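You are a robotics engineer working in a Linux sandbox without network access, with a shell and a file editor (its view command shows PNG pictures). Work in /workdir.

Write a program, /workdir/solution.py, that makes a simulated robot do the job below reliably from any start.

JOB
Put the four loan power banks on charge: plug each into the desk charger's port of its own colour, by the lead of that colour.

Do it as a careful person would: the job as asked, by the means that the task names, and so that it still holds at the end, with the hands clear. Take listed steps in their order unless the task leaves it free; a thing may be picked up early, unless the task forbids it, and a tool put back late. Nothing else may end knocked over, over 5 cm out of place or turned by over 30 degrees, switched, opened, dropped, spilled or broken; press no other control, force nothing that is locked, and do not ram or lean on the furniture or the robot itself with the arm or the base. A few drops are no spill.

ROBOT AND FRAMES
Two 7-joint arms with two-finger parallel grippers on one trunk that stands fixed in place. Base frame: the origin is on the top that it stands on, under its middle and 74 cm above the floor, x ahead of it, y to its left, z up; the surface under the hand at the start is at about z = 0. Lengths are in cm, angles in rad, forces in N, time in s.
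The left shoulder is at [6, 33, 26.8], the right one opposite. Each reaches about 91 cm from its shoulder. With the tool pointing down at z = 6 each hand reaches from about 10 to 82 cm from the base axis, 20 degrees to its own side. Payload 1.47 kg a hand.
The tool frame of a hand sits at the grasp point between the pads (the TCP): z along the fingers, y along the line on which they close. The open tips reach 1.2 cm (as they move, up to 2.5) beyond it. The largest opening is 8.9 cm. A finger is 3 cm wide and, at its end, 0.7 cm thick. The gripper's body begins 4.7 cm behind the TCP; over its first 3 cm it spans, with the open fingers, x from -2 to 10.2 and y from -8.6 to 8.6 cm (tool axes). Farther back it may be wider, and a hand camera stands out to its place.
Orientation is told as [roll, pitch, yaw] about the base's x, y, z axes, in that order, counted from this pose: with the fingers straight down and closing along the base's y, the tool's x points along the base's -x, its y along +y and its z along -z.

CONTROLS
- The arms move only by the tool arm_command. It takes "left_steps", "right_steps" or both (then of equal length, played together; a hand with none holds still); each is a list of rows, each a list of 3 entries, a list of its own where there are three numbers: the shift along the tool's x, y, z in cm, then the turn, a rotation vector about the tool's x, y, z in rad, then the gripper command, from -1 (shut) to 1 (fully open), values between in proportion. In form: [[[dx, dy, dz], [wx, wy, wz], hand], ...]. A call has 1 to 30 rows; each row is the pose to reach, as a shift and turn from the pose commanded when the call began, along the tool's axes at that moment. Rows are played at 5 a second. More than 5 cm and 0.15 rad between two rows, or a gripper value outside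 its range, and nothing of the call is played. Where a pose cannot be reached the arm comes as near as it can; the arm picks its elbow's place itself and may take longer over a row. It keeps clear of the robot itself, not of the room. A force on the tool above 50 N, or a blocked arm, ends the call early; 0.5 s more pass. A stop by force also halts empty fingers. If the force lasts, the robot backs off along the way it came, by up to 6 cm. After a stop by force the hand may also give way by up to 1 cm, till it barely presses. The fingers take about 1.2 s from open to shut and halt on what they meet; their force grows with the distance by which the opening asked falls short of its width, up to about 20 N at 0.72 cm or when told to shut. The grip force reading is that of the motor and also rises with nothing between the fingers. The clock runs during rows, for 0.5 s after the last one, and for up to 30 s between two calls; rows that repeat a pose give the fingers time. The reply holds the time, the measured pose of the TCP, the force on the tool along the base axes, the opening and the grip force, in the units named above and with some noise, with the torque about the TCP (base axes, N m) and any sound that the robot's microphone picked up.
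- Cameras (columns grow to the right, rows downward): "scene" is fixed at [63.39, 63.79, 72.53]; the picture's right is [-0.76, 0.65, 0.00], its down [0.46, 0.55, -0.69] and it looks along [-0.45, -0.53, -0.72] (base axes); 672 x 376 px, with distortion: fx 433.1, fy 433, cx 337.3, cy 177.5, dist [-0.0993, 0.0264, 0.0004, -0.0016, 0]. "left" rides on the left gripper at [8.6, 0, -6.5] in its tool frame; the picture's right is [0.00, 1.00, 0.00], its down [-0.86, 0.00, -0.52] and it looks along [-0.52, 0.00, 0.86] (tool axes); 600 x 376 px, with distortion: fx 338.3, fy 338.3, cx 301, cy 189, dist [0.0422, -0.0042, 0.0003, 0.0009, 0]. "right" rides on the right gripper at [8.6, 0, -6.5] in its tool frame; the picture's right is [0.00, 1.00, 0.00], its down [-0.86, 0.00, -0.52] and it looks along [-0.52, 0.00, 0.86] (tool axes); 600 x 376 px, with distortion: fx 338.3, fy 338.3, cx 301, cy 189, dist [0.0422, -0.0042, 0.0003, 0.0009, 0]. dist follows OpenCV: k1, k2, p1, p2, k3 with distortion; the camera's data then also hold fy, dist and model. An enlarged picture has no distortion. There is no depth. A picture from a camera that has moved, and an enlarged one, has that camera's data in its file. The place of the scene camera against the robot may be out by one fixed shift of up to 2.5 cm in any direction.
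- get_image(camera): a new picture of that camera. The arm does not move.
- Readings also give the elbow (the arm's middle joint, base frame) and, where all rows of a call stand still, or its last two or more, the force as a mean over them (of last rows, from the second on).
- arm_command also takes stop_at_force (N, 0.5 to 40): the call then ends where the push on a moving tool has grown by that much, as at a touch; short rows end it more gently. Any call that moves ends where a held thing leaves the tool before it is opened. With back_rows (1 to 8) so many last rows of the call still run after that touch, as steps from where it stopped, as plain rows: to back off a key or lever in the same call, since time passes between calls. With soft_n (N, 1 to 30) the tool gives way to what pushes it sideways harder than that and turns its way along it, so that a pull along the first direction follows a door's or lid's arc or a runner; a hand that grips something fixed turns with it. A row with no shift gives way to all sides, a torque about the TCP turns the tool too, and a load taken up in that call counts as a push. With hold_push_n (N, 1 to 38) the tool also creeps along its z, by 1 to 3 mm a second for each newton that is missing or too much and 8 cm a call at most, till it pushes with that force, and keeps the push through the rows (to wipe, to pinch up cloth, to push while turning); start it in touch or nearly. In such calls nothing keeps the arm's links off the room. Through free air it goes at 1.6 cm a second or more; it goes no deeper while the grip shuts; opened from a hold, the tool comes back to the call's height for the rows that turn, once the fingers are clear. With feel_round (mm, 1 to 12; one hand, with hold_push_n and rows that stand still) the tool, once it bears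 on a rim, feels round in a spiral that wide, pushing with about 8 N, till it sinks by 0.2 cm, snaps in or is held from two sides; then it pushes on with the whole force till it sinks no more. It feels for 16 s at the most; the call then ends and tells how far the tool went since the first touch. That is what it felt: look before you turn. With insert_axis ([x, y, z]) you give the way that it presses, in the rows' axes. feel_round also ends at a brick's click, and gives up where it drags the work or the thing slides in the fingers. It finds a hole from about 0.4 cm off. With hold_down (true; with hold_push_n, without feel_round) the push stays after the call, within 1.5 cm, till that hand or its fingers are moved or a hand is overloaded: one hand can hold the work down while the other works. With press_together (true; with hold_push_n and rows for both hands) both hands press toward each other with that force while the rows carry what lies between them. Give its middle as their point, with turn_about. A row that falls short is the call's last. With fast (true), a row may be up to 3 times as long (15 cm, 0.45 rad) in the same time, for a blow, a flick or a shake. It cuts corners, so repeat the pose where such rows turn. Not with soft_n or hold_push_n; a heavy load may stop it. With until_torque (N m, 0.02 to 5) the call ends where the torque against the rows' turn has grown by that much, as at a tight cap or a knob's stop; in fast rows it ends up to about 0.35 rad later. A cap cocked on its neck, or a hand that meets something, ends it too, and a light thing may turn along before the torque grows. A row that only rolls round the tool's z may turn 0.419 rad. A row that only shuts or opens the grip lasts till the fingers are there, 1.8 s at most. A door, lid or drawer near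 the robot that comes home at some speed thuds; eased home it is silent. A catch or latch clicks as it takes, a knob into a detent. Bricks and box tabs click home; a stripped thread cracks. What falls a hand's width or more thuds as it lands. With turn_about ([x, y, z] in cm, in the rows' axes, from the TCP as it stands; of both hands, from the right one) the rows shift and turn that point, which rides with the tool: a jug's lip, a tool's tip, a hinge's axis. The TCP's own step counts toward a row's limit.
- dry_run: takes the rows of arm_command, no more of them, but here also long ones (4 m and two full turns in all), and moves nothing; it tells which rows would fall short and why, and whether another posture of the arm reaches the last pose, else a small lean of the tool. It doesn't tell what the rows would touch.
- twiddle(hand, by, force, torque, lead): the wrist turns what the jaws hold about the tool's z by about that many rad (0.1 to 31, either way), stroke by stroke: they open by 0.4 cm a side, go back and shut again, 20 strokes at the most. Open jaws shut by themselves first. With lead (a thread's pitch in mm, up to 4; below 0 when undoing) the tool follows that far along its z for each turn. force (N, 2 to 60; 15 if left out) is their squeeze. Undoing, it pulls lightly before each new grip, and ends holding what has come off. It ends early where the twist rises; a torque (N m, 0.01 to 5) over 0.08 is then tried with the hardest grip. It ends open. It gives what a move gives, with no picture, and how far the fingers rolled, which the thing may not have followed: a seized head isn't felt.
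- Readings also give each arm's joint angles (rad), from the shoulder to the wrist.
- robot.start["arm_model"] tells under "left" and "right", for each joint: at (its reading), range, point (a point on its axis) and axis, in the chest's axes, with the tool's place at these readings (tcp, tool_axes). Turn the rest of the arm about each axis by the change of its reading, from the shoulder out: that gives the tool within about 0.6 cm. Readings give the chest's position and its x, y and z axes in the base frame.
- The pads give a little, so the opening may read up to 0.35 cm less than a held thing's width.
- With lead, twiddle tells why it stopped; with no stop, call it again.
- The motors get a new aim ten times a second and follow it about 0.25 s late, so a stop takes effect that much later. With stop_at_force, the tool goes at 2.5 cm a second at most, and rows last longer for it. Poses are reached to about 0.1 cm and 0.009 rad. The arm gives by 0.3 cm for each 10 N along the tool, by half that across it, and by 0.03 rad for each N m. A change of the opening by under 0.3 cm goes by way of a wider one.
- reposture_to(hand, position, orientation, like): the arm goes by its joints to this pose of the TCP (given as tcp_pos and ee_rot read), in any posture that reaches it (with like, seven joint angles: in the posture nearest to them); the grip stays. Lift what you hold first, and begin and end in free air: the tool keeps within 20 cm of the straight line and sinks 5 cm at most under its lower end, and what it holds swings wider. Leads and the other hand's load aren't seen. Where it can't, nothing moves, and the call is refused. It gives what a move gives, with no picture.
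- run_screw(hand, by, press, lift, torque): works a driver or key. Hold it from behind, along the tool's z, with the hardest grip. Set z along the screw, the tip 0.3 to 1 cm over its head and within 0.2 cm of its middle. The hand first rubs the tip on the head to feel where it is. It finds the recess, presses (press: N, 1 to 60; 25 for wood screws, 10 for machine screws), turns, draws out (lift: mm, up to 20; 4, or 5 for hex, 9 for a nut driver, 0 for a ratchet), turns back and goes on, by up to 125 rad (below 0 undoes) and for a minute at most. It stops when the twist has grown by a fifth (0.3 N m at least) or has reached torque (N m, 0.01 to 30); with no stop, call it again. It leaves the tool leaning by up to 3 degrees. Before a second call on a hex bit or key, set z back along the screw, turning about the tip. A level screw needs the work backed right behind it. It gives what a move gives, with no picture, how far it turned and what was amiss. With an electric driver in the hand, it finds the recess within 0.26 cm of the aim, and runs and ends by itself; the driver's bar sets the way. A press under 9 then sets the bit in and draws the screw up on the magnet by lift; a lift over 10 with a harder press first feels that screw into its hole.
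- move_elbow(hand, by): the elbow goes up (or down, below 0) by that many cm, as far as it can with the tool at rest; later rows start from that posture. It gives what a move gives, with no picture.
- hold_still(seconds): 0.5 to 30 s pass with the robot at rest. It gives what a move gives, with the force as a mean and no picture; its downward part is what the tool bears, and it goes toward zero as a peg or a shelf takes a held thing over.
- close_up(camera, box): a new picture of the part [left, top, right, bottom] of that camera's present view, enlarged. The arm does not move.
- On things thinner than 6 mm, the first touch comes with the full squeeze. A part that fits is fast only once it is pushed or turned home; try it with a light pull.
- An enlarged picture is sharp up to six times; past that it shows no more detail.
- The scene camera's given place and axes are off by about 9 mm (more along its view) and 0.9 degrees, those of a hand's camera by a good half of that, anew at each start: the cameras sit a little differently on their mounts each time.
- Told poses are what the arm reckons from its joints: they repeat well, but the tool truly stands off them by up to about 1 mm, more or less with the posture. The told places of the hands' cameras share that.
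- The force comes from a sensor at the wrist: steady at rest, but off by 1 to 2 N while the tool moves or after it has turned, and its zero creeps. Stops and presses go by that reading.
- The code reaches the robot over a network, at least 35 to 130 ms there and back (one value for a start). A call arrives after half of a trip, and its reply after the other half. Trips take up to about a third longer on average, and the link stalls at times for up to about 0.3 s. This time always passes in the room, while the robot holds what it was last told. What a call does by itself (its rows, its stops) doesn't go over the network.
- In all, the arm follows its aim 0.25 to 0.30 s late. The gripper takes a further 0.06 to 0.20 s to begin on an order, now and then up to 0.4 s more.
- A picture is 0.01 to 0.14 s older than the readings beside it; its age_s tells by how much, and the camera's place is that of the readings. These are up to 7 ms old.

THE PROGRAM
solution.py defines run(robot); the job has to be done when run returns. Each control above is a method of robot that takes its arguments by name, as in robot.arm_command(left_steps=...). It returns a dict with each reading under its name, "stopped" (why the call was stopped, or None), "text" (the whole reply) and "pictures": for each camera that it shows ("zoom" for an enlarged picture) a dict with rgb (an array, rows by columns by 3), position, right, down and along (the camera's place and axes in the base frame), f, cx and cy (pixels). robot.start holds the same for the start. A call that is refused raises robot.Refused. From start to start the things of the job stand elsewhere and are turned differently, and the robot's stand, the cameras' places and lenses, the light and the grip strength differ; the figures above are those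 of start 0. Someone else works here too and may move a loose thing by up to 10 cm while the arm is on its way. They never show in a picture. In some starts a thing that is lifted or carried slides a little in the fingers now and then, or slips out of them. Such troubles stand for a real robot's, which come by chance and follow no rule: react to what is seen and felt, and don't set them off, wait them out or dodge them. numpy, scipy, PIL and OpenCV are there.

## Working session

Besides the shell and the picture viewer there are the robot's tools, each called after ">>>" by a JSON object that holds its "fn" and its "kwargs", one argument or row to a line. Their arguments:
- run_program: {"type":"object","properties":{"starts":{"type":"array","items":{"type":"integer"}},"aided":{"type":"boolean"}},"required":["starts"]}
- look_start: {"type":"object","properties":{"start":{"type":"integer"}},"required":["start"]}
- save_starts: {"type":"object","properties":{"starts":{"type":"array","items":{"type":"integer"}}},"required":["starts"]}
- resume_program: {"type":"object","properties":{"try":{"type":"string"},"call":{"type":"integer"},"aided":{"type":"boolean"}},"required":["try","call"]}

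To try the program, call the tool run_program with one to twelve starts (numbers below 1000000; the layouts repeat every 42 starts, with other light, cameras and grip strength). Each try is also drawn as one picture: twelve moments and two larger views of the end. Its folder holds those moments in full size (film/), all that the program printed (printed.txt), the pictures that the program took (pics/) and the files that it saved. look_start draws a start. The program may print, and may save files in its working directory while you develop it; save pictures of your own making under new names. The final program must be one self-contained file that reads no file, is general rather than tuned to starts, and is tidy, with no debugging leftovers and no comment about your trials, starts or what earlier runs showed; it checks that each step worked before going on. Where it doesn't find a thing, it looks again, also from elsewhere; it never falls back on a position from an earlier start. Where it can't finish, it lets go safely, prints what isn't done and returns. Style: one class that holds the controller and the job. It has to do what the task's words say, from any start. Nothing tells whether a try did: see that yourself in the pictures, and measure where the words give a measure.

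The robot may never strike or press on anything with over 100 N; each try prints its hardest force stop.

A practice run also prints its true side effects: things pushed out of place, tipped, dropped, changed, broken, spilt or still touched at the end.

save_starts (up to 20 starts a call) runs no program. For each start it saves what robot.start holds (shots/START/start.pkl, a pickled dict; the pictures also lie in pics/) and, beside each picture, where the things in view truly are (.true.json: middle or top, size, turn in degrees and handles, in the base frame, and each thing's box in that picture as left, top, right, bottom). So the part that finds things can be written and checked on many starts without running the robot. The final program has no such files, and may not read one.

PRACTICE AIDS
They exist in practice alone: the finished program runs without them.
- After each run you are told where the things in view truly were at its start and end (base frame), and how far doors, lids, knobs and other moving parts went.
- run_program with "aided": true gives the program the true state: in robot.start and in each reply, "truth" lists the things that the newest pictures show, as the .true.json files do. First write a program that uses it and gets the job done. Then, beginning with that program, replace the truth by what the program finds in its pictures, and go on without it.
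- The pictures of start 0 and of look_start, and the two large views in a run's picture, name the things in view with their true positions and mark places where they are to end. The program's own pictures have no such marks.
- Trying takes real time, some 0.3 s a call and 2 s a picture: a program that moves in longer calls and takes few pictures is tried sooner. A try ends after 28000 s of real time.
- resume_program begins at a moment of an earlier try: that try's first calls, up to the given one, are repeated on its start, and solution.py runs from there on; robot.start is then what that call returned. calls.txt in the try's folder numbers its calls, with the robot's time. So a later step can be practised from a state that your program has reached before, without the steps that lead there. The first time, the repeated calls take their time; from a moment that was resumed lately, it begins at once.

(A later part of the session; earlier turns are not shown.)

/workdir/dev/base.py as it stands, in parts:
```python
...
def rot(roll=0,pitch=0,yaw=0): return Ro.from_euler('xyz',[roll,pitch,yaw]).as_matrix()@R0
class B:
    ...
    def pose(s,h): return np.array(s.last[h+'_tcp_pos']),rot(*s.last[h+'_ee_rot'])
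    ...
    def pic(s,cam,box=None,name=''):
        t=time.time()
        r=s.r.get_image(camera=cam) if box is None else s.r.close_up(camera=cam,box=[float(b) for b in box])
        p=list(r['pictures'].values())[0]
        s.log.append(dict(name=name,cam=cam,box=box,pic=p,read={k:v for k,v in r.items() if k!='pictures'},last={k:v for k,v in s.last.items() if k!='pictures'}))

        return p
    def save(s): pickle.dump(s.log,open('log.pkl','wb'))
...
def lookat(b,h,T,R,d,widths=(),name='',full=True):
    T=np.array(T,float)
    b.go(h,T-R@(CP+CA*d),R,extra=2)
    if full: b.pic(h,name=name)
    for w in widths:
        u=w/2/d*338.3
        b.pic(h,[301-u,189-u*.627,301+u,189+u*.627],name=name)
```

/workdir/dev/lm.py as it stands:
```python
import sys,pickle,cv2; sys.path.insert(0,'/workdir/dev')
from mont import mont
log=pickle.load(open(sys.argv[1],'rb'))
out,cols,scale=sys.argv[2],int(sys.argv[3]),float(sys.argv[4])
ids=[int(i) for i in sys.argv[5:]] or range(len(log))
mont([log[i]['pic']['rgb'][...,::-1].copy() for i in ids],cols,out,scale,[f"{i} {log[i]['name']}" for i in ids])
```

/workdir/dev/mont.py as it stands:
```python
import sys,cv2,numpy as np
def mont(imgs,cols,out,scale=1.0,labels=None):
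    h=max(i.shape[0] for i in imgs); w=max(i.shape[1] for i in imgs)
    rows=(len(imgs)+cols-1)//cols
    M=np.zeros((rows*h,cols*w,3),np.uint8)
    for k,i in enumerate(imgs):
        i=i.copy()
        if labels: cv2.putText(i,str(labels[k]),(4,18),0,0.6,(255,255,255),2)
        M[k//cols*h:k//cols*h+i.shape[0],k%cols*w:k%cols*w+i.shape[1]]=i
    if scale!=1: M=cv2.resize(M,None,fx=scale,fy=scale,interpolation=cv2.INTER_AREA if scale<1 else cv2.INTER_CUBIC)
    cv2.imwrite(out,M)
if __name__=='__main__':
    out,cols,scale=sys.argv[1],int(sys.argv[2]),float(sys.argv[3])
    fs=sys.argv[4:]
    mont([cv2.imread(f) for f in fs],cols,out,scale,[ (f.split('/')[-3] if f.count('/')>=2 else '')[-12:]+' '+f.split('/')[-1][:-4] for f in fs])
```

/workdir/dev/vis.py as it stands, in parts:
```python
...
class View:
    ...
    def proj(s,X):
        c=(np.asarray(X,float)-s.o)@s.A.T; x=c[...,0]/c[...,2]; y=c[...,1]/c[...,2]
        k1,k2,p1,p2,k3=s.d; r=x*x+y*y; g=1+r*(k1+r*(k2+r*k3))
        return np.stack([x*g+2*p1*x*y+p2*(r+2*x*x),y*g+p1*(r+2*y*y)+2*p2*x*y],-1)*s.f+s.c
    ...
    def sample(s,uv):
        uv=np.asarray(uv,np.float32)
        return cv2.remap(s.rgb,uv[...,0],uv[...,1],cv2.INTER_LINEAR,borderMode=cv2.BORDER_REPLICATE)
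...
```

```bash
cd /workdir; head -34 runs/008_start0/printed.txt | cut -c9-150 | sed 's/stopped in row/stop/; s/(left hand.*//'; python3 dev/lm.py runs/008_start0/log.pkl v/a.png 3 .8 0 2 6 9 10 11
```

```text
[38.9  -5.1   6.38] -> [38.88, -5.13, 6.44] [0.0, 0.0, 0.002] F [0.3, 0.0, -0.3] [0.0, 0.04, 0.01] op 1.61 19.5  37.7 []
[40.1  -5.1   6.38] -> [39.66, -5.08, 6.39] [0.0, -0.002, -0.007] F [0.2, -0.2, -0.3] [-0.01, 0.0, -0.02] op 1.61 19.8 stop 10 (left
[38.9  -5.08  6.39] -> [38.81, -5.1, 6.36] [0.002, 0.0, -0.009] F [-0.1, -0.2, -0.1] [0.04, -0.02, 0.0] op 1.61 20.6  41.6 []

[38.9  -5.    6.38] -> [38.89, -5.02, 6.42] [0.0, 0.0, 0.0] F [0.1, 0.0, 0.1] [0.01, 0.01, 0.0] op 1.61 19.9  42.6 []
[40.1  -5.    6.38] -> [39.87, -5.07, 6.39] [0.0, 0.0, 0.0] F [-0.9, -0.8, 0.0] [0.0, 0.02, -0.03] op 1.61 20.1 stop 13 
[38.9  -5.07  6.39] -> [38.86, -4.99, 6.36] [0.002, 0.0, 0.0] F [-0.1, 0.1, 0.2] [0.0, -0.02, -0.01] op 1.61 19.6  47.5 []

[38.9  -4.93  6.38] -> [38.95, -4.91, 6.37] [-0.005, 0.006, 0.0] F [-0.1, 0.0, 0.0] [0.01, -0.02, -0.01] op 1.61 20.4  48.5 []
[40.1  -4.93  6.38] -> [39.85, -5.05, 6.43] [0.0, 0.003, -0.005] F [-0.7, -0.5, 0.2] [0.03, 0.01, -0.02] op 1.61 20.0 stop 12 (left 
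[38.9  -5.05  6.43] -> [38.84, -4.94, 6.35] [0.0, 0.004, 0.004] F [0.0, 0.3, -0.1] [-0.04, 0.01, 0.0] op 1.61 20.0  53.3 []

[38.9  -5.2   6.38] -> [38.92, -5.18, 6.46] [0.002, -0.009, 0.003] F [-0.2, -0.1, 0.1] [0.02, -0.01, -0.01] op 1.61 19.6  54.3 []
[40.1  -5.2   6.38] -> [39.51, -5.27, 6.34] [-0.004, 0.003, -0.009] F [-1.3, 0.2, 0.2] [-0.01, 0.01, -0.01] op 1.61 19.8 stop 11 (le
[38.9  -5.27  6.34] -> [38.88, -5.21, 6.32] [-0.004, 0.003, -0.009] F [0.0, -0.1, 0.1] [0.03, -0.01, 0.0] op 1.61 20.0  58.5 []

[38.9  -5.27  6.38] -> [38.96, -5.31, 6.44] [0.004, -0.002, 0.003] F [0.0, -0.1, -0.1] [0.03, 0.0, 0.0] op 1.61 20.3  59.5 []
[40.1  -5.27  6.38] -> [39.51, -5.3, 6.32] [0.004, -0.002, 0.001] F [-1.0, -0.3, -0.1] [0.02, 0.05, -0.01] op 1.61 19.7 stop 11 (lef
[38.9  -5.3   6.32] -> [38.89, -5.3, 6.43] [0.004, -0.002, 0.003] F [0.1, 0.0, 0.1] [0.01, 0.01, 0.0] op 1.61 19.6  63.4 []

[38.9  -5.1   6.48] -> [38.94, -5.07, 6.51] [-0.004, 0.004, 0.002] F [0.0, 0.1, 0.1] [-0.01, -0.02, 0.0] op 1.61 19.7  64.4 []
[40.1  -5.1   6.48] -> [39.85, -5.1, 6.43] [-0.002, 0.004, 0.002] F [-0.3, 0.0, 0.1] [0.01, -0.01, 0.01] op 1.61 20.3 stop 12 (left 
[38.9  -5.1   6.43] -> [38.89, -5.14, 6.44] [0.0, 0.003, 0.0] F [0.1, 0.2, 0.0] [-0.02, 0.02, 0.0] op 1.61 20.2  69.2 []

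[38.9  -5.1   6.55] -> [38.92, -5.04, 6.51] [0.0, -0.009, 0.0] F [0.2, 0.0, 0.0] [0.01, 0.03, -0.01] op 1.61 19.8  70.2 []
[40.1  -5.1   6.55] -> [39.51, -5.12, 6.56] [-0.002, 0.005, 0.0] F [-1.2, -0.2, -0.3] [0.02, 0.01, -0.01] op 1.61 20.0 stop 10 (left
[38.9  -5.12  6.56] -> [38.97, -5.04, 6.62] [0.0, 0.004, 0.0] F [0.1, 0.2, -0.1] [-0.01, 0.01, 0.0] op 1.61 19.7  74.1 []

[38.9  -5.1   6.28] -> [38.88, -5.15, 6.28] [0.0, 0.004, 0.002] F [-0.1, 0.3, 0.3] [-0.05, -0.02, 0.0] op 1.61 19.5  75.1 []
[40.1  -5.1   6.28] -> [39.54, -5.1, 6.35] [0.0, -0.007, -0.002] F [-1.2, 0.3, 0.3] [0.01, -0.03, 0.0] op 1.61 19.7 stop 12 (left ha
[38.9  -5.1   6.35] -> [38.93, -5.08, 6.27] [0.0, -0.007, -0.002] F [0.0, 0.1, -0.5] [0.0, -0.01, 0.0] op 1.61 20.0  79.4 []

[38.9  -5.1   6.21] -> [38.94, -5.09, 6.16] [0.0, 0.005, -0.002] F [0.0, 0.0, -0.6] [0.02, 0.01, 0.0] op 1.61 19.6  80.6 []
```

View /workdir/v/a.png

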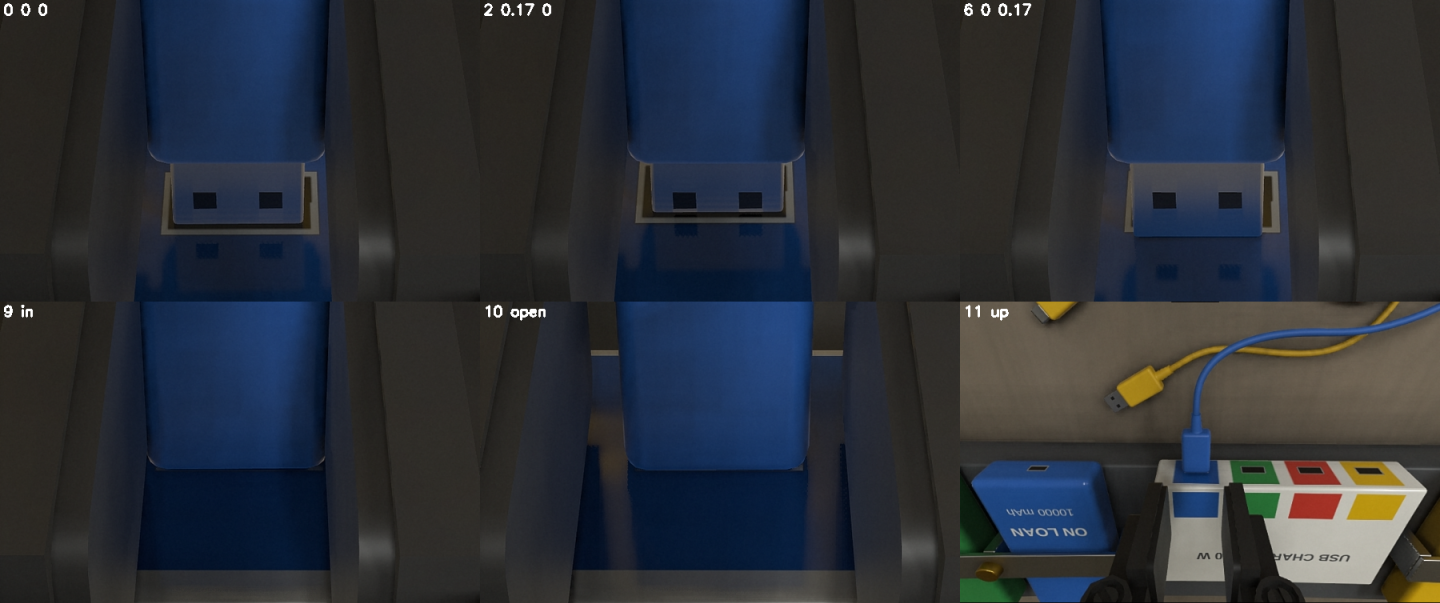

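```bash
cd /workdir; cat >> dev/base.py <<'E'
def G(w): return (w+.04)/4.445-1
class C(B):
    def __init__(s,robot):
        B.__init__(s,robot); s.cmd={h:s.pose(h) for h in ('left','right')}
    def go(s,h,p=None,R=None,g=None,step=4.5,extra=0,**kw):
        p0,R0_=s.cmd[h]
        p=p0 if p is None else np.array(p,float); R=R0_ if R is None else R
        d=R0_.T@(p-p0); w=Ro.from_matrix(R0_.T@R).as_rotvec()
        n=int(max(1,np.ceil(np.linalg.norm(d)/step),np.ceil(np.linalg.norm(w)/.14)))
        if g is not None: s.grip[h]=g
        rows=[[list(map(float,d*min(1,(i+1)/n))),list(map(float,w*min(1,(i+1)/n))),float(s.grip[h])] for i in range(n+extra)]
        l=s.last=s.r.arm_command(**{h+'_steps':rows},**kw)
        m=s.pose(h)[0]
        print('go',np.round(p,2),'err',np.round(m-p,2),l[h+'_ee_rot'],'F',l[h+'_force'],l[h+'_opening'],(l['stopped'] or '')[:260],l['time_s'],l.get('heard',''), l[h+'_joint angles'] if getattr(s,'j',0) else '')
        if l['stopped'] and np.linalg.norm(d)>1e-6:
            u=(p-p0)/np.linalg.norm(p-p0); p=p0+u*((m-p0)@u)
        s.cmd[h]=(p,R)
        return l
E
cat dev/base.py > solution.py; cat >> solution.py <<'E'
def run(robot):
    b=C(robot); h='left'; b.grip[h]=-1; b.j=1
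    for k in range(4):
        b.go(h,[38.5,-5.1,6.4],rot(),step=1,extra=1)
        b.go(h,[39,-5.1,6.4],rot(),step=1,extra=1)
    for k in range(8):
        b.go(h,[39,-5.1,6.4+.02*(k+1)],rot(),step=1,extra=1)
    b.j=0
    b.go(h,[39.3,-5.25,6.6],rot(),step=1,extra=1)
    b.go(h,extra=2,hold_push_n=18,feel_round=4,insert_axis=[-1,0,0])
    print(b.last['text'].split('chest axes')[1][50:]); print(b.pose(h)[0])
    b.pic(h,[236,270,356,346],name=f'in')
    b.cmd[h]=b.pose(h)
    b.go(h,b.cmd[h][0]-[.1,0,0],extra=2)
    b.go(h,b.cmd[h][0]-[.1,0,0],extra=2)
    b.go(h,b.cmd[h][0]-[.1,0,0],extra=2)
    b.go(h,b.cmd[h][0]-[.1,0,0],extra=2)
    b.go(h,b.cmd[h][0]-[.1,0,0],extra=2)
    b.go(h,b.cmd[h][0]-[.1,0,0],extra=2)
    b.go(h,b.cmd[h][0]-[.1,0,0],extra=2)
    b.pic(h,[236,270,356,346],name=f'pull')
    b.go(h,b.cmd[h][0]-[1,0,0],step=.2,extra=2)
    b.pic(h,[236,270,356,346],name=f'pull')
    try: b.pic(h,[236,330,356,406],name=f'pull')
    except Exception as e: print(e)
    b.save()
E
```

```text
(no output)
```

>>> {"fn": "resume_program", "kwargs": {
  "try": "runs/007_start0",
  "call": 24,
  "aided": true
}}

```text
start 0: the program ran to its end; ended at 72 s after 30 calls; force stops 0; side effects: loan lead blue a is still touched; picture: runs/009_start0/film.png
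truly, at the start (base frame, cm): blue charging lead middle [25.2, 37.8, 0.2]; wide blue plug middle [36.9, 40.2, 0.5], turned -93.0 degrees; small blue plug middle [36.5, 34.3, 0.4], turned -93.0 degrees; red charging lead middle [26.4, 4.7, 0.3]; wide red plug middle [23.6, 16.1, 0.5], turned 0.0 degrees; small red plug middle [29.6, 16.2, 0.4], turned 0.0 degrees; yellow charging lead middle [30.4, -1.3, 0.3]; wide yellow plug middle [39.0, -9.3, 0.5], turned -150.0 degrees; small yellow plug middle [34.0, -12.7, 0.4], turned -147.0 degrees; green charging lead middle [24.6, -42.2, 0.2]; wide green plug middle [35.9, -38.3, 0.5], turned -86.0 degrees; small green plug middle [36.2, -44.3, 0.4], turned -86.0 degrees
truly, at the end (base frame, cm): blue charging lead middle [31.0, 9.5, 1.6]; wide blue plug middle [40.1, -5.1, 4.4], turned -90.0 degrees; small blue plug middle [33.6, 23.7, 0.4], turned -48.0 degrees; red charging lead middle [26.4, 4.7, 0.3]; wide red plug middle [23.6, 16.1, 0.5], turned -1.0 degrees; small red plug middle [29.6, 16.2, 0.4], turned -1.0 degrees; yellow charging lead middle [30.4, -1.3, 0.3]; wide yellow plug middle [39.0, -9.3, 0.5], turned -150.0 degrees; small yellow plug middle [34.0, -12.7, 0.4], turned -147.0 degrees; green charging lead middle [24.6, -42.2, 0.2]; wide green plug middle [35.9, -38.3, 0.5], turned -86.0 degrees; small green plug middle [36.2, -44.3, 0.4], turned -86.0 degrees
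 err [-0.07  0.03  0.  ] [0.0, 0.0, -0.007] F [0.0, 0.1, 0.1] 1.61  46.0  [1.292, 0.386, -0.447, 2.096, 0.251, 0.71, -2.468]
go [39.   -5.1   6.44] err [-0.07  0.03 -0.02] [0.0, 0.0, -0.007] F [-0.1, 0.1, -0.1] 1.61  47.1  [1.292, 0.386, -0.447, 2.096, 0.251, 0.71, -2.468]
go [39.   -5.1   6.46] err [-0.08  0.01  0.06] [0.0, 0.0, -0.007] F [0.0, 0.0, -0.1] 1.61  48.1  [1.292, 0.384, -0.449, 2.096, 0.25, 0.712, -2.468]
go [39.   -5.1   6.48] err [-0.08  0.01  0.03] [0.0, 0.0, -0.007] F [-0.1, 0.0, -0.1] 1.61  49.1  [1.292, 0.384, -0.449, 2.096, 0.25, 0.712, -2.468]
go [39.  -5.1  6.5] err [-0.08  0.01  0.01] [0.0, 0.0, -0.007] F [-0.1, -0.1, -0.1] 1.61  50.1  [1.292, 0.384, -0.449, 2.096, 0.25, 0.712, -2.468]
go [39.   -5.1   6.52] err [-0.08  0.01 -0.01] [0.0, 0.0, -0.007] F [0.0, 0.0, 0.0] 1.61  51.1  [1.292, 0.384, -0.449, 2.096, 0.25, 0.712, -2.468]
go [39.   -5.1   6.54] err [ 0.   -0.04  0.06] [0.0, 0.0, -0.007] F [-0.1, -0.1, -0.1] 1.61  52.1  [1.29, 0.384, -0.449, 2.091, 0.25, 0.716, -2.468]
go [39.   -5.1   6.56] err [-0.01 -0.04  0.04] [0.0, 0.0, -0.007] F [0.1, -0.2, 0.0] 1.61  53.1  [1.292, 0.384, -0.449, 2.091, 0.25, 0.716, -2.468]
go [39.3  -5.25  6.6 ] err [-0.09 -0.06  0.02] [0.0, 0.0, -0.007] F [0.0, 0.0, -0.1] 1.61  54.1  
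go [39.3  -5.25  6.6 ] err [1.73 0.13 0.  ] [0.007, 0.122, -0.002] F [-0.3, -0.4, -0.4] 1.61 stopped in row 3 (left hand): it sank and bears again, or is held from two sides; the commanded pose is now the measured one 60.8 snap 
0]]
heard: snap
stopped in row 3 (left hand): it sank and bears again, or is held from two sides; the commanded pose is now the measured one
[41.03 -5.12  6.6 ]
go [40.93 -5.12  6.6 ] err [0.09 0.01 0.  ] [0.007, 0.12, -0.002] F [2.5, -0.8, -1.3] 1.61  62.0  
go [40.83 -5.12  6.6 ] err [0.19 0.01 0.  ] [0.007, 0.12, -0.002] F [2.4, -0.7, -1.1] 1.61  63.3  
go [40.73 -5.12  6.6 ] err [ 0.28  0.01 -0.01] [0.005, 0.119, -0.002] F [6.0, -2.1, -4.3] 1.61  64.5  
go [40.63 -5.12  6.6 ] err [ 0.37  0.01 -0.01] [0.005, 0.115, 0.0] F [8.2, -2.9, -5.6] 1.61  65.7  
go [40.53 -5.12  6.6 ] err [ 0.46  0.03 -0.01] [0.004, 0.115, -0.001] F [9.8, -4.1, -6.5] 1.61  66.9  
go [40.43 -5.12  6.6 ] err [ 0.55  0.02 -0.01] [0.004, 0.114, 0.0] F [10.6, -3.3, -6.5] 1.61  68.1  
go [40.33 -5.12  6.6 ] err [ 0.58  0.05 -0.01] [0.004, 0.114, -0.001] F [11.1, -4.1, -7.0] 1.61  69.3  
go [39.33 -5.12  6.6 ] err [-0.04  0.01  0.07] [0.007, 0.125, -0.002] F [0.1, 0.0, -0.2] 1.61  71.6 pop 
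406.0 is not a number from 0 to 376
```

```bash
cd /workdir; head -17 runs/009_start0/printed.txt | sed 's/F \[[^]]*\]//'
```

```text
go [38.5 -5.1  6.4] err [-0.05 -0.06  0.02] [0.0, 0.0, 0.0]  1.61  37.7  [1.314, 0.38, -0.461, 2.107, 0.255, 0.707, -2.456]
go [39.  -5.1  6.4] err [-0.05  0.    0.  ] [0.0, 0.0, -0.007]  1.61  38.7  [1.3, 0.387, -0.457, 2.094, 0.258, 0.712, -2.473]
go [38.5 -5.1  6.4] err [-0.08  0.    0.03] [0.0, 0.0, -0.007]  1.61  39.7  [1.309, 0.379, -0.456, 2.108, 0.253, 0.707, -2.463]
go [39.  -5.1  6.4] err [-0.04 -0.02 -0.01] [0.0, 0.0, -0.007]  1.61  40.8  [1.297, 0.389, -0.454, 2.093, 0.257, 0.712, -2.471]
go [38.5 -5.1  6.4] err [-0.01 -0.04  0.06] [0.0, 0.0, -0.007]  1.61  42.0  [1.304, 0.379, -0.452, 2.107, 0.251, 0.709, -2.461]
go [39.  -5.1  6.4] err [-0.07  0.03  0.05] [0.0, 0.0, -0.007]  1.61  43.0  [1.295, 0.386, -0.45, 2.096, 0.253, 0.712, -2.47]
go [38.5 -5.1  6.4] err [-0.05  0.01  0.02] [0.0, 0.0, -0.007]  1.61  44.0  [1.302, 0.377, -0.449, 2.108, 0.25, 0.705, -2.459]
go [39.  -5.1  6.4] err [-0.07  0.02  0.02] [0.0, 0.0, -0.007]  1.61  45.0  [1.292, 0.386, -0.447, 2.096, 0.251, 0.71, -2.468]
go [39.   -5.1   6.42] err [-0.07  0.03  0.  ] [0.0, 0.0, -0.007]  1.61  46.0  [1.292, 0.386, -0.447, 2.096, 0.251, 0.71, -2.468]
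go [39.   -5.1   6.44] err [-0.07  0.03 -0.02] [0.0, 0.0, -0.007]  1.61  47.1  [1.292, 0.386, -0.447, 2.096, 0.251, 0.71, -2.468]
go [39.   -5.1   6.46] err [-0.08  0.01  0.06] [0.0, 0.0, -0.007]  1.61  48.1  [1.292, 0.384, -0.449, 2.096, 0.25, 0.712, -2.468]
go [39.   -5.1   6.48] err [-0.08  0.01  0.03] [0.0, 0.0, -0.007]  1.61  49.1  [1.292, 0.384, -0.449, 2.096, 0.25, 0.712, -2.468]
go [39.  -5.1  6.5] err [-0.08  0.01  0.01] [0.0, 0.0, -0.007]  1.61  50.1  [1.292, 0.384, -0.449, 2.096, 0.25, 0.712, -2.468]
go [39.   -5.1   6.52] err [-0.08  0.01 -0.01] [0.0, 0.0, -0.007]  1.61  51.1  [1.292, 0.384, -0.449, 2.096, 0.25, 0.712, -2.468]
go [39.   -5.1   6.54] err [ 0.   -0.04  0.06] [0.0, 0.0, -0.007]  1.61  52.1  [1.29, 0.384, -0.449, 2.091, 0.25, 0.716, -2.468]
go [39.   -5.1   6.56] err [-0.01 -0.04  0.04] [0.0, 0.0, -0.007]  1.61  53.1  [1.292, 0.384, -0.449, 2.091, 0.25, 0.716, -2.468]
go [39.3  -5.25  6.6 ] err [-0.09 -0.06  0.02] [0.0, 0.0, -0.007]  1.61  54.1  
```

```bash
cd /workdir; python3 - <<'E'
import pickle
log=pickle.load(open('runs/006_start0/log.pkl','rb'))
for i in (22,28,30,40,42):
    l=log[i]['last']; print(i,l['left_tcp_pos'],l['left_ee_rot'],l['left_joint angles'],l['left_elbow'],l['right_joint angles'],l['right_elbow'],l['text'].split('chest axes')[1][60:], [ (k,v) for k,v in l.items() if 'allow' in k or 'short' in k])
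print(list(log[40]['last']))
E
cat dev/base.py > solution.py; cat >> solution.py <<'E'
def dry(b,h,poses):
    p0,R0_=b.cmd[h]
    rows=[[list(map(float,R0_.T@(np.array(p)-p0))),list(map(float,Ro.from_matrix(R0_.T@R).as_rotvec())),-.3] for p,R in poses]
    return b.r.dry_run(**{h+'_steps':rows})
def run(robot):
    b=C(robot); h='left'; b.j=1
    b.go('right',[22,-55,30],rot(0,0,-1.3),g=-.3)
    b.go(h,[35,15,20],rot(),g=-.3)
    r=dry(b,h,[((35,0,10),rot())]); print(r)
    r=dry(b,h,[((35,40,10),rot(0,0,-1.5)),((35,40,2.6),rot(0,0,-1.5))]); print(r)
    r=dry(b,h,[((15,25,10),rot(0,0,1.5)),((15,25,2.6),rot(0,0,1.5))]); print(r)
    for p,y in [((17,18),1.57),((19.8,20),2.25),((21.7,29.6),2.18),((24,25),.96),((26.7,33),2.18),((16.3,0),2.1),((14,0),0),((18,0),0),((22,0),0),((43,-22),0),((43,-26),0),((43,-30),0),((36,45),-.3),((36,45),-.5),((36,45),-.7),((54,45),-.3),((54,45),-.5),((54,45),-.7)]:
        r=dry(b,h,[((*p,12),rot(0,0,y)),((*p,2.6),rot(0,0,y))]); print(p,y,r['text'][:230])
    b.go(h,[36,45,10],rot(0,0,-1.2)); print(b.last['text'].split('right_elbow')[1])
    b.go(h,b.cmd[h][0]+[0,0,3])
    b.go(h,[36,45,13],rot(0,0,0.5))
E
```

```text
22 [39.08, 16.68, 14.62] [0.004, -0.3, -0.604] [0.974, -0.464, -0.595, 2.779, -0.421, 0.492, -3.007] [3.2, 42.29, 55.01] [0.738, -0.932, -0.834, 2.436, -0.642, 1.466, -2.906] [-7.2, -50.3, 47.08]  [("left joints allow a turn about the tool's z of", [0.524, -6.283])]
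28 [39.04, 26.05, 14.59] [-0.002, -0.304, -0.599] [0.967, -0.768, -0.929, 2.826, -0.759, 0.682, -3.058] [-0.8, 50.28, 50.09] [0.738, -0.932, -0.834, 2.436, -0.642, 1.466, -2.906] [-7.2, -50.3, 47.08]  [("left joints allow a turn about the tool's z of", [0.175, -6.283])]
30 [36.93, 40.3, 7.71] [0.0, 0.0, 0.0] [0.929, -0.578, -1.248, 2.719, -0.801, 0.806, -2.784] [1.2, 47.69, 52.3] [0.738, -0.932, -0.834, 2.436, -0.642, 1.466, -2.908] [-7.2, -50.3, 47.08]  [("left joints allow a turn about the tool's z of", [0.524, -6.283])]
40 [39.93, 9.14, 23.82] [-0.206, -0.835, -1.112] [1.881, -2.023, -1.215, 2.599, -1.429, 1.286, -3.061] [19.01, 57.31, 15.71] [1.283, -0.211, -0.656, 2.304, -0.152, 1.011, -2.423] [8.51, -35.89, 56.28]  [("left joints allow a turn about the tool's z of", [0.0, -6.283])]
42 [39.94, 9.17, 23.86] [-0.204, -0.833, -1.112] [1.881, -2.018, -1.213, 2.599, -1.428, 1.286, -3.056] [18.98, 57.39, 15.8] [2.815, -2.019, -0.744, 2.154, -1.567, 2.492, -3.06] [33.71, -38.69, 17.58]  [("right joints allow a turn about the tool's z of", [6.109, 0.0])]
['stopped', 'text', 'time_s', 'left_tcp_pos', 'left_ee_rot', 'left_force', 'left_ft_torque', 'left_opening', 'left_finger_force', 'left_joint angles', 'left_elbow', 'left hand out of reach, approached as far as the arm can', 'right_tcp_pos', 'right_ee_rot', 'right_force', 'right_ft_torque', 'right_opening', 'right_finger_force', 'right_joint angles', 'right_elbow', "left joints allow a turn about the tool's z of", 'chest position', 'chest axes', 'truth']
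```

>>> {"fn": "run_program", "kwargs": {
  "starts": [0],
  "aided": true
}}

```text
start 0: the program ran to its end; ended at 12 s after 26 calls; force stops 0; side effects: none; picture: runs/010_start0/film.png
truly, at the start (base frame, cm): blue charging lead middle [25.2, 37.8, 0.2]; wide blue plug middle [36.9, 40.2, 0.5], turned -93.0 degrees; small blue plug middle [36.5, 34.3, 0.4], turned -93.0 degrees; red charging lead middle [26.4, 4.7, 0.3]; wide red plug middle [23.6, 16.1, 0.5], turned 0.0 degrees; small red plug middle [29.6, 16.2, 0.4], turned 0.0 degrees; yellow charging lead middle [30.4, -1.3, 0.3]; wide yellow plug middle [39.0, -9.3, 0.5], turned -150.0 degrees; small yellow plug middle [34.0, -12.7, 0.4], turned -147.0 degrees; green charging lead middle [24.6, -42.2, 0.2]; wide green plug middle [35.9, -38.3, 0.5], turned -86.0 degrees; small green plug middle [36.2, -44.3, 0.4], turned -86.0 degrees
truly, at the end (base frame, cm): blue charging lead middle [25.2, 37.8, 0.2]; wide blue plug middle [36.9, 40.2, 0.5], turned -93.0 degrees; small blue plug middle [36.5, 34.3, 0.4], turned -93.0 degrees; red charging lead middle [26.4, 4.7, 0.3]; small red plug middle [29.6, 16.2, 0.4], turned 0.0 degrees; yellow charging lead middle [30.4, -1.3, 0.3]; wide yellow plug middle [39.0, -9.3, 0.5], turned -150.0 degrees; small yellow plug middle [34.0, -12.7, 0.4], turned -147.0 degrees; green charging lead middle [24.6, -42.2, 0.2]; wide green plug middle [35.9, -38.3, 0.5], turned -86.0 degrees; small green plug middle [36.2, -44.3, 0.4], turned -86.0 degrees
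low plug', 'centre': [34.0, -12.7, 0.4], 'size': [1.3, 0.8, 3.1], 'yaw': -147.0, 'tilt': 90, 'foot_top_z': [0.0, 0.8]}, {'name': 'green charging lead', 'centre': [24.6, -42.2, 0.2], 'corners': [[20.9, -48.8, 0.2], [33.8, -44.5, 0.4], [33.1, -38.5, 0.5], [19.8, -36.5, 0.2]], 'top_z': 0.5}, {'name': 'wide green plug', 'centre': [35.9, -38.3, 0.5], 'size': [1.6, 0.9, 3.8], 'yaw': -86.0, 'tilt': 90, 'foot_top_z': [0.0, 0.9]}, {'name': 'small green plug', 'centre': [36.2, -44.3, 0.4], 'size': [1.3, 0.8, 3.1], 'yaw': -86.0, 'tilt': 90, 'foot_top_z': [0.0, 0.8]}], 'pictures': {}}
(17, 18) 1.57 every row is in reach
(19.8, 20) 2.25 every row is in reach
(21.7, 29.6) 2.18 left hand would fall short: row 2 (row 2: joint 2, 4 at its end (1 is at the shoulder); short by 4.0 cm and 0.0 rad; another posture of the arm reaches the last pose)
(24, 25) 0.96 every row is in reach
(26.7, 33) 2.18 every row is in reach
(16.3, 0) 2.1 every row is in reach
(14, 0) 0 every row is in reach
(18, 0) 0 every row is in reach
(22, 0) 0 every row is in reach
(43, -22) 0 every row is in reach
(43, -26) 0 every row is in reach
(43, -30) 0 left hand would fall short: row 1, 2 (row 1: the arm is stretched; short by 1.5 cm and 0.0 rad; no clear posture reaches the last pose from here; it does with the tool turned by [-0.262, 0.0, 0.0] rad about the base axes)
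(36, 45) -0.3 every row is in reach
(36, 45) -0.5 every row is in reach
(36, 45) -0.7 left hand would fall short: row 1, 2 (row 1: joint 2, 7 at its end (1 is at the shoulder); short by 1.9 cm and 0.052 rad; another posture of the arm reaches the last pose)
(54, 45) -0.3 every row is in reach
(54, 45) -0.5 every row is in reach
(54, 45) -0.7 left hand would fall short: row 1, 2 (row 1: joint 7 at its end (1 is at the shoulder); short by 4.3 cm and 0.087 rad; another posture of the arm reaches the last pose)
go [36. 45. 10.] err [-0.31 -8.16  2.72] [-0.003, -0.002, -0.878] F [-1.0, -0.6, -1.7] 3.12  8.1  [1.527, -2.023, -1.089, 2.62, -1.389, 2.196, -3.067]
: [-16.9, -43.09, 42.89]
left joints allow a turn about the tool's z of: [0.0, -6.283]
chest position: [0.02, 0.01, 26.8]
chest axes: [[1.0, -0.0001, 0.0], [0.0001, 1.0, 0.0], [0.0, 0.0, 1.0]]
go [36. 45. 13.] err [-0.38 -8.2   2.75] [0.0, 0.001, -0.876] F [-1.0, -0.6, -1.9] 3.12  8.9  [1.531, -1.871, -1.023, 2.576, -1.262, 2.115, -3.051]
go [36. 45. 13.] err [-0.32 -8.13  2.75] [0.007, -0.002, 0.827] F [0.8, 0.9, 1.6] 3.12  12.1  [1.326, -1.511, -1.098, 2.601, -1.129, 1.763, -1.473]
```

```bash
cd /workdir; head -19 runs/010_start0/printed.txt | cut -c1-700 | sed "s/'truth.*//"
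```

```text
go [ 22. -55.  30.] err [-0.13 -0.05  0.06] [0.0, -0.002, -1.299] F [0.4, -0.4, -0.3] 3.07  2.8  [0.278, -1.133, -0.7, 2.386, -0.634, 1.737, -2.028]
go [35. 15. 20.] err [-0.01  0.03  0.04] [0.002, 0.003, 0.003] F [0.2, -0.1, 0.2] 3.12  4.5  [0.723, -0.41, -0.157, 2.519, -0.072, 1.035, -2.522]
{'stopped': None, 'text': 'every row is in reach', 'every row is in reach': '', 
{'stopped': None, 'text': 'left hand would fall short: row 1, 2 (row 1: joint 2, 7 at its end (1 is at the shoulder); short by 8.3 cm and 0.454 rad; another posture of the arm reaches the last pose)', 'left hand would fall short': 'row 1, 2 (row 1: joint 2, 7 at its end (1 is at the shoulder); short by 8.3 cm and 0.454 rad; another posture of the arm reaches the last pose)', 
{'stopped': None, 'text': 'left hand would fall short: row 1, 2 (row 1: joint 2, 4 at its end (1 is at the shoulder); short by 1.6 cm and 0.087 rad; no clear posture reaches the last pose from here; it does with the tool turned by [0.017, 0.262, 0.0] rad about the base axes)', 'left hand would fall short': 'row 1, 2 (row 1: joint 2, 4 at its end (1 is at the shoulder); short by 1.6 cm and 0.087 rad; no clear posture reaches the last pose from here; it does with the tool turned by [0.017, 0.262, 0.0] rad about the base axes)', 
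(17, 18) 1.57 every row is in reach
(19.8, 20) 2.25 every row is in reach
(21.7, 29.6) 2.18 left hand would fall short: row 2 (row 2: joint 2, 4 at its end (1 is at the shoulder); short by 4.0 cm and 0.0 rad; another posture of the arm reaches the last pose)
(24, 25) 0.96 every row is in reach
(26.7, 33) 2.18 every row is in reach
(16.3, 0) 2.1 every row is in reach
(14, 0) 0 every row is in reach
(18, 0) 0 every row is in reach
(22, 0) 0 every row is in reach
(43, -22) 0 every row is in reach
(43, -26) 0 every row is in reach
(43, -30) 0 left hand would fall short: row 1, 2 (row 1: the arm is stretched; short by 1.5 cm and 0.0 rad; no clear posture reaches the last pose from here; it does with the tool turned by [-0.262, 0.0, 0.0] rad about the base axes)
(36, 45) -0.3 every row is in reach
(36, 45) -0.5 every row is in reach
```

```bash
cd /workdir; cat > dev/top.py <<'E'
import sys; sys.path.insert(0,'dev')
from vis import *
from mont import mont
ims=[];ids=[0,1,2,5,11,13,16,19,26,31,37,41]
for s in ids:
    st=pickle.load(open(f'shots/{s}/start.pkl','rb'))
    v=View(st['pictures']['scene'])
    X,Y=np.meshgrid(np.arange(100,-20,-.5),np.arange(110,-110,-.5),indexing='ij')
    P=np.stack([X,Y,0*X],-1); uv=v.proj(P).astype(np.float32); uv[((P-v.o)@v.A[2])<20]=-9
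    im=cv2.remap(v.rgb,uv[...,0],uv[...,1],1)[...,::-1]; im=np.clip(im*1.5,0,255).astype(np.uint8).copy()
    for y in range(-100,101,20):
        for x in range(0,100,20): cv2.circle(im,(int((110-y)*2),int((100-x)*2)),2 if (x,y)==(0,0) else 1,(0,255,255),-1)
    ims.append(im)
mont(ims,4,'v/a.png',1,ids)
E
python3 dev/top.py
```

```text
(no output)
```

View /workdir/v/a.png

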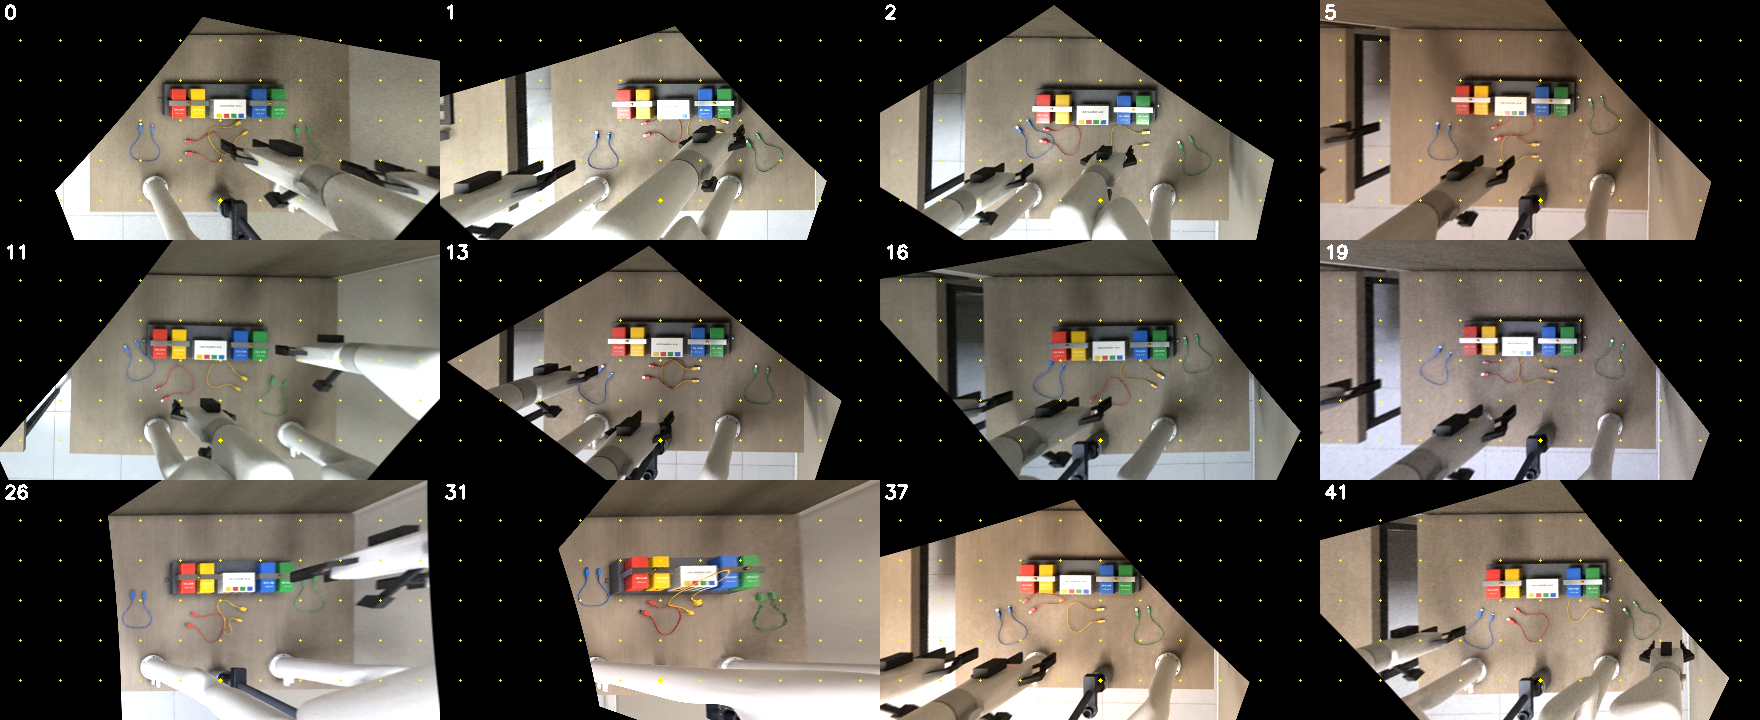

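```bash
cd /workdir; cat dev/base.py > solution.py; cat >> solution.py <<'E'
def run(robot):
    b=C(robot); h='left'; b.j=1
    b.go('right',[35,-35,25],rot(),g=1)
    b.go(h,[62,-2,20],rot(0,0,0.3),g=G(2.8))
    lookat(b,'right',[62,-2,24],rot(0,-1.03,0.3),38,[34],'f',False)
    b.go(h,[62,-2,20],rot(0,0,0.3+1.57),extra=2)
    u=17/38*338.3
    b.pic('right',[301-u,189-u*.627,301+u,189+u*.627])
    b.save()
E
```

```text
(no output)
```

>>> {"fn": "run_program", "kwargs": {
  "starts": [0],
  "aided": true
}}

```text
start 0: the program ran to its end; ended at 12 s after 6 calls; force stops 0; side effects: none; picture: runs/011_start0/film.png
truly, at the start (base frame, cm): blue charging lead middle [25.2, 37.8, 0.2]; wide blue plug middle [36.9, 40.2, 0.5], turned -93.0 degrees; small blue plug middle [36.5, 34.3, 0.4], turned -93.0 degrees; red charging lead middle [26.4, 4.7, 0.3]; wide red plug middle [23.6, 16.1, 0.5], turned 0.0 degrees; small red plug middle [29.6, 16.2, 0.4], turned 0.0 degrees; yellow charging lead middle [30.4, -1.3, 0.3]; wide yellow plug middle [39.0, -9.3, 0.5], turned -150.0 degrees; small yellow plug middle [34.0, -12.7, 0.4], turned -147.0 degrees; green charging lead middle [24.6, -42.2, 0.2]; wide green plug middle [35.9, -38.3, 0.5], turned -86.0 degrees; small green plug middle [36.2, -44.3, 0.4], turned -86.0 degrees
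truly, at the end (base frame, cm): blue charging lead middle [25.2, 37.8, 0.2]; wide blue plug middle [36.9, 40.2, 0.5], turned -93.0 degrees; small blue plug middle [36.5, 34.3, 0.4], turned -93.0 degrees; red charging lead middle [26.4, 4.7, 0.3]; wide red plug middle [23.6, 16.1, 0.5], turned 0.0 degrees; small red plug middle [29.6, 16.2, 0.4], turned 0.0 degrees; yellow charging lead middle [30.4, -1.3, 0.3]; wide yellow plug middle [39.0, -9.3, 0.5], turned -150.0 degrees; small yellow plug middle [34.0, -12.7, 0.4], turned -147.0 degrees; green charging lead middle [24.6, -42.2, 0.2]; wide green plug middle [35.9, -38.3, 0.5], turned -86.0 degrees; small green plug middle [36.2, -44.3, 0.4], turned -86.0 degrees
go [ 35. -35.  25.] err [-0.06 -0.03  0.02] [0.004, 0.0, 0.0] F [0.0, 0.1, -0.1] 8.89  1.8  [0.78, -0.85, -0.651, 2.517, -0.478, 1.384, -2.73]
go [62. -2. 20.] err [-0.01  0.03  0.1 ] [-0.001, 0.0, 0.304] F [0.5, 0.1, 0.7] 2.89  4.6  [0.667, 0.726, -0.185, 1.089, 0.127, 1.333, -2.339]
go [ 35.25 -10.27  27.93] err [-0.02 -0.05 -0.05] [-0.005, -1.032, 0.302] F [2.0, -0.7, -0.6] 8.89  7.2  [0.492, -0.925, 0.175, 2.981, -1.103, 0.204, -1.773]
go [62. -2. 20.] err [-0.05  0.04 -0.02] [0.0, 0.002, 1.868] F [1.6, 0.9, 3.6] 2.89  11.5  [0.81, 0.759, -0.438, 1.086, 0.304, 1.354, -0.857]
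```

```bash
cd /workdir; cat > dev/t.py <<'E'
import sys; sys.path.insert(0,'dev')
from vis import *
log=pickle.load(open('runs/011_start0/log.pkl','rb')); ims=[]
for l in log:
    v=View(l['pic']); p=np.array(l['last']['left_tcp_pos'])
    Z,Y=np.meshgrid(np.arange(14,-4,-1/30),np.arange(13,-13,-1/30),indexing='ij')
    P=p+Z[...,None]*[0,0,1]+Y[...,None]*[-np.sin(.3),np.cos(.3),0]
    im=np.clip(v.sample(v.proj(P))[...,::-1]*2,0,255).astype(np.uint8).copy()
    for y in range(-12,13):
        for z in range(-4,14): cv2.circle(im,((13-y)*30,(14-z)*30),3 if (y%5,z%5)==(0,0) else 1,(0,0,255),-1)
    ims.append(im)
cv2.imwrite('v/a.png',np.hstack(ims))
E
python3 dev/t.py
```

```text
(no output)
```

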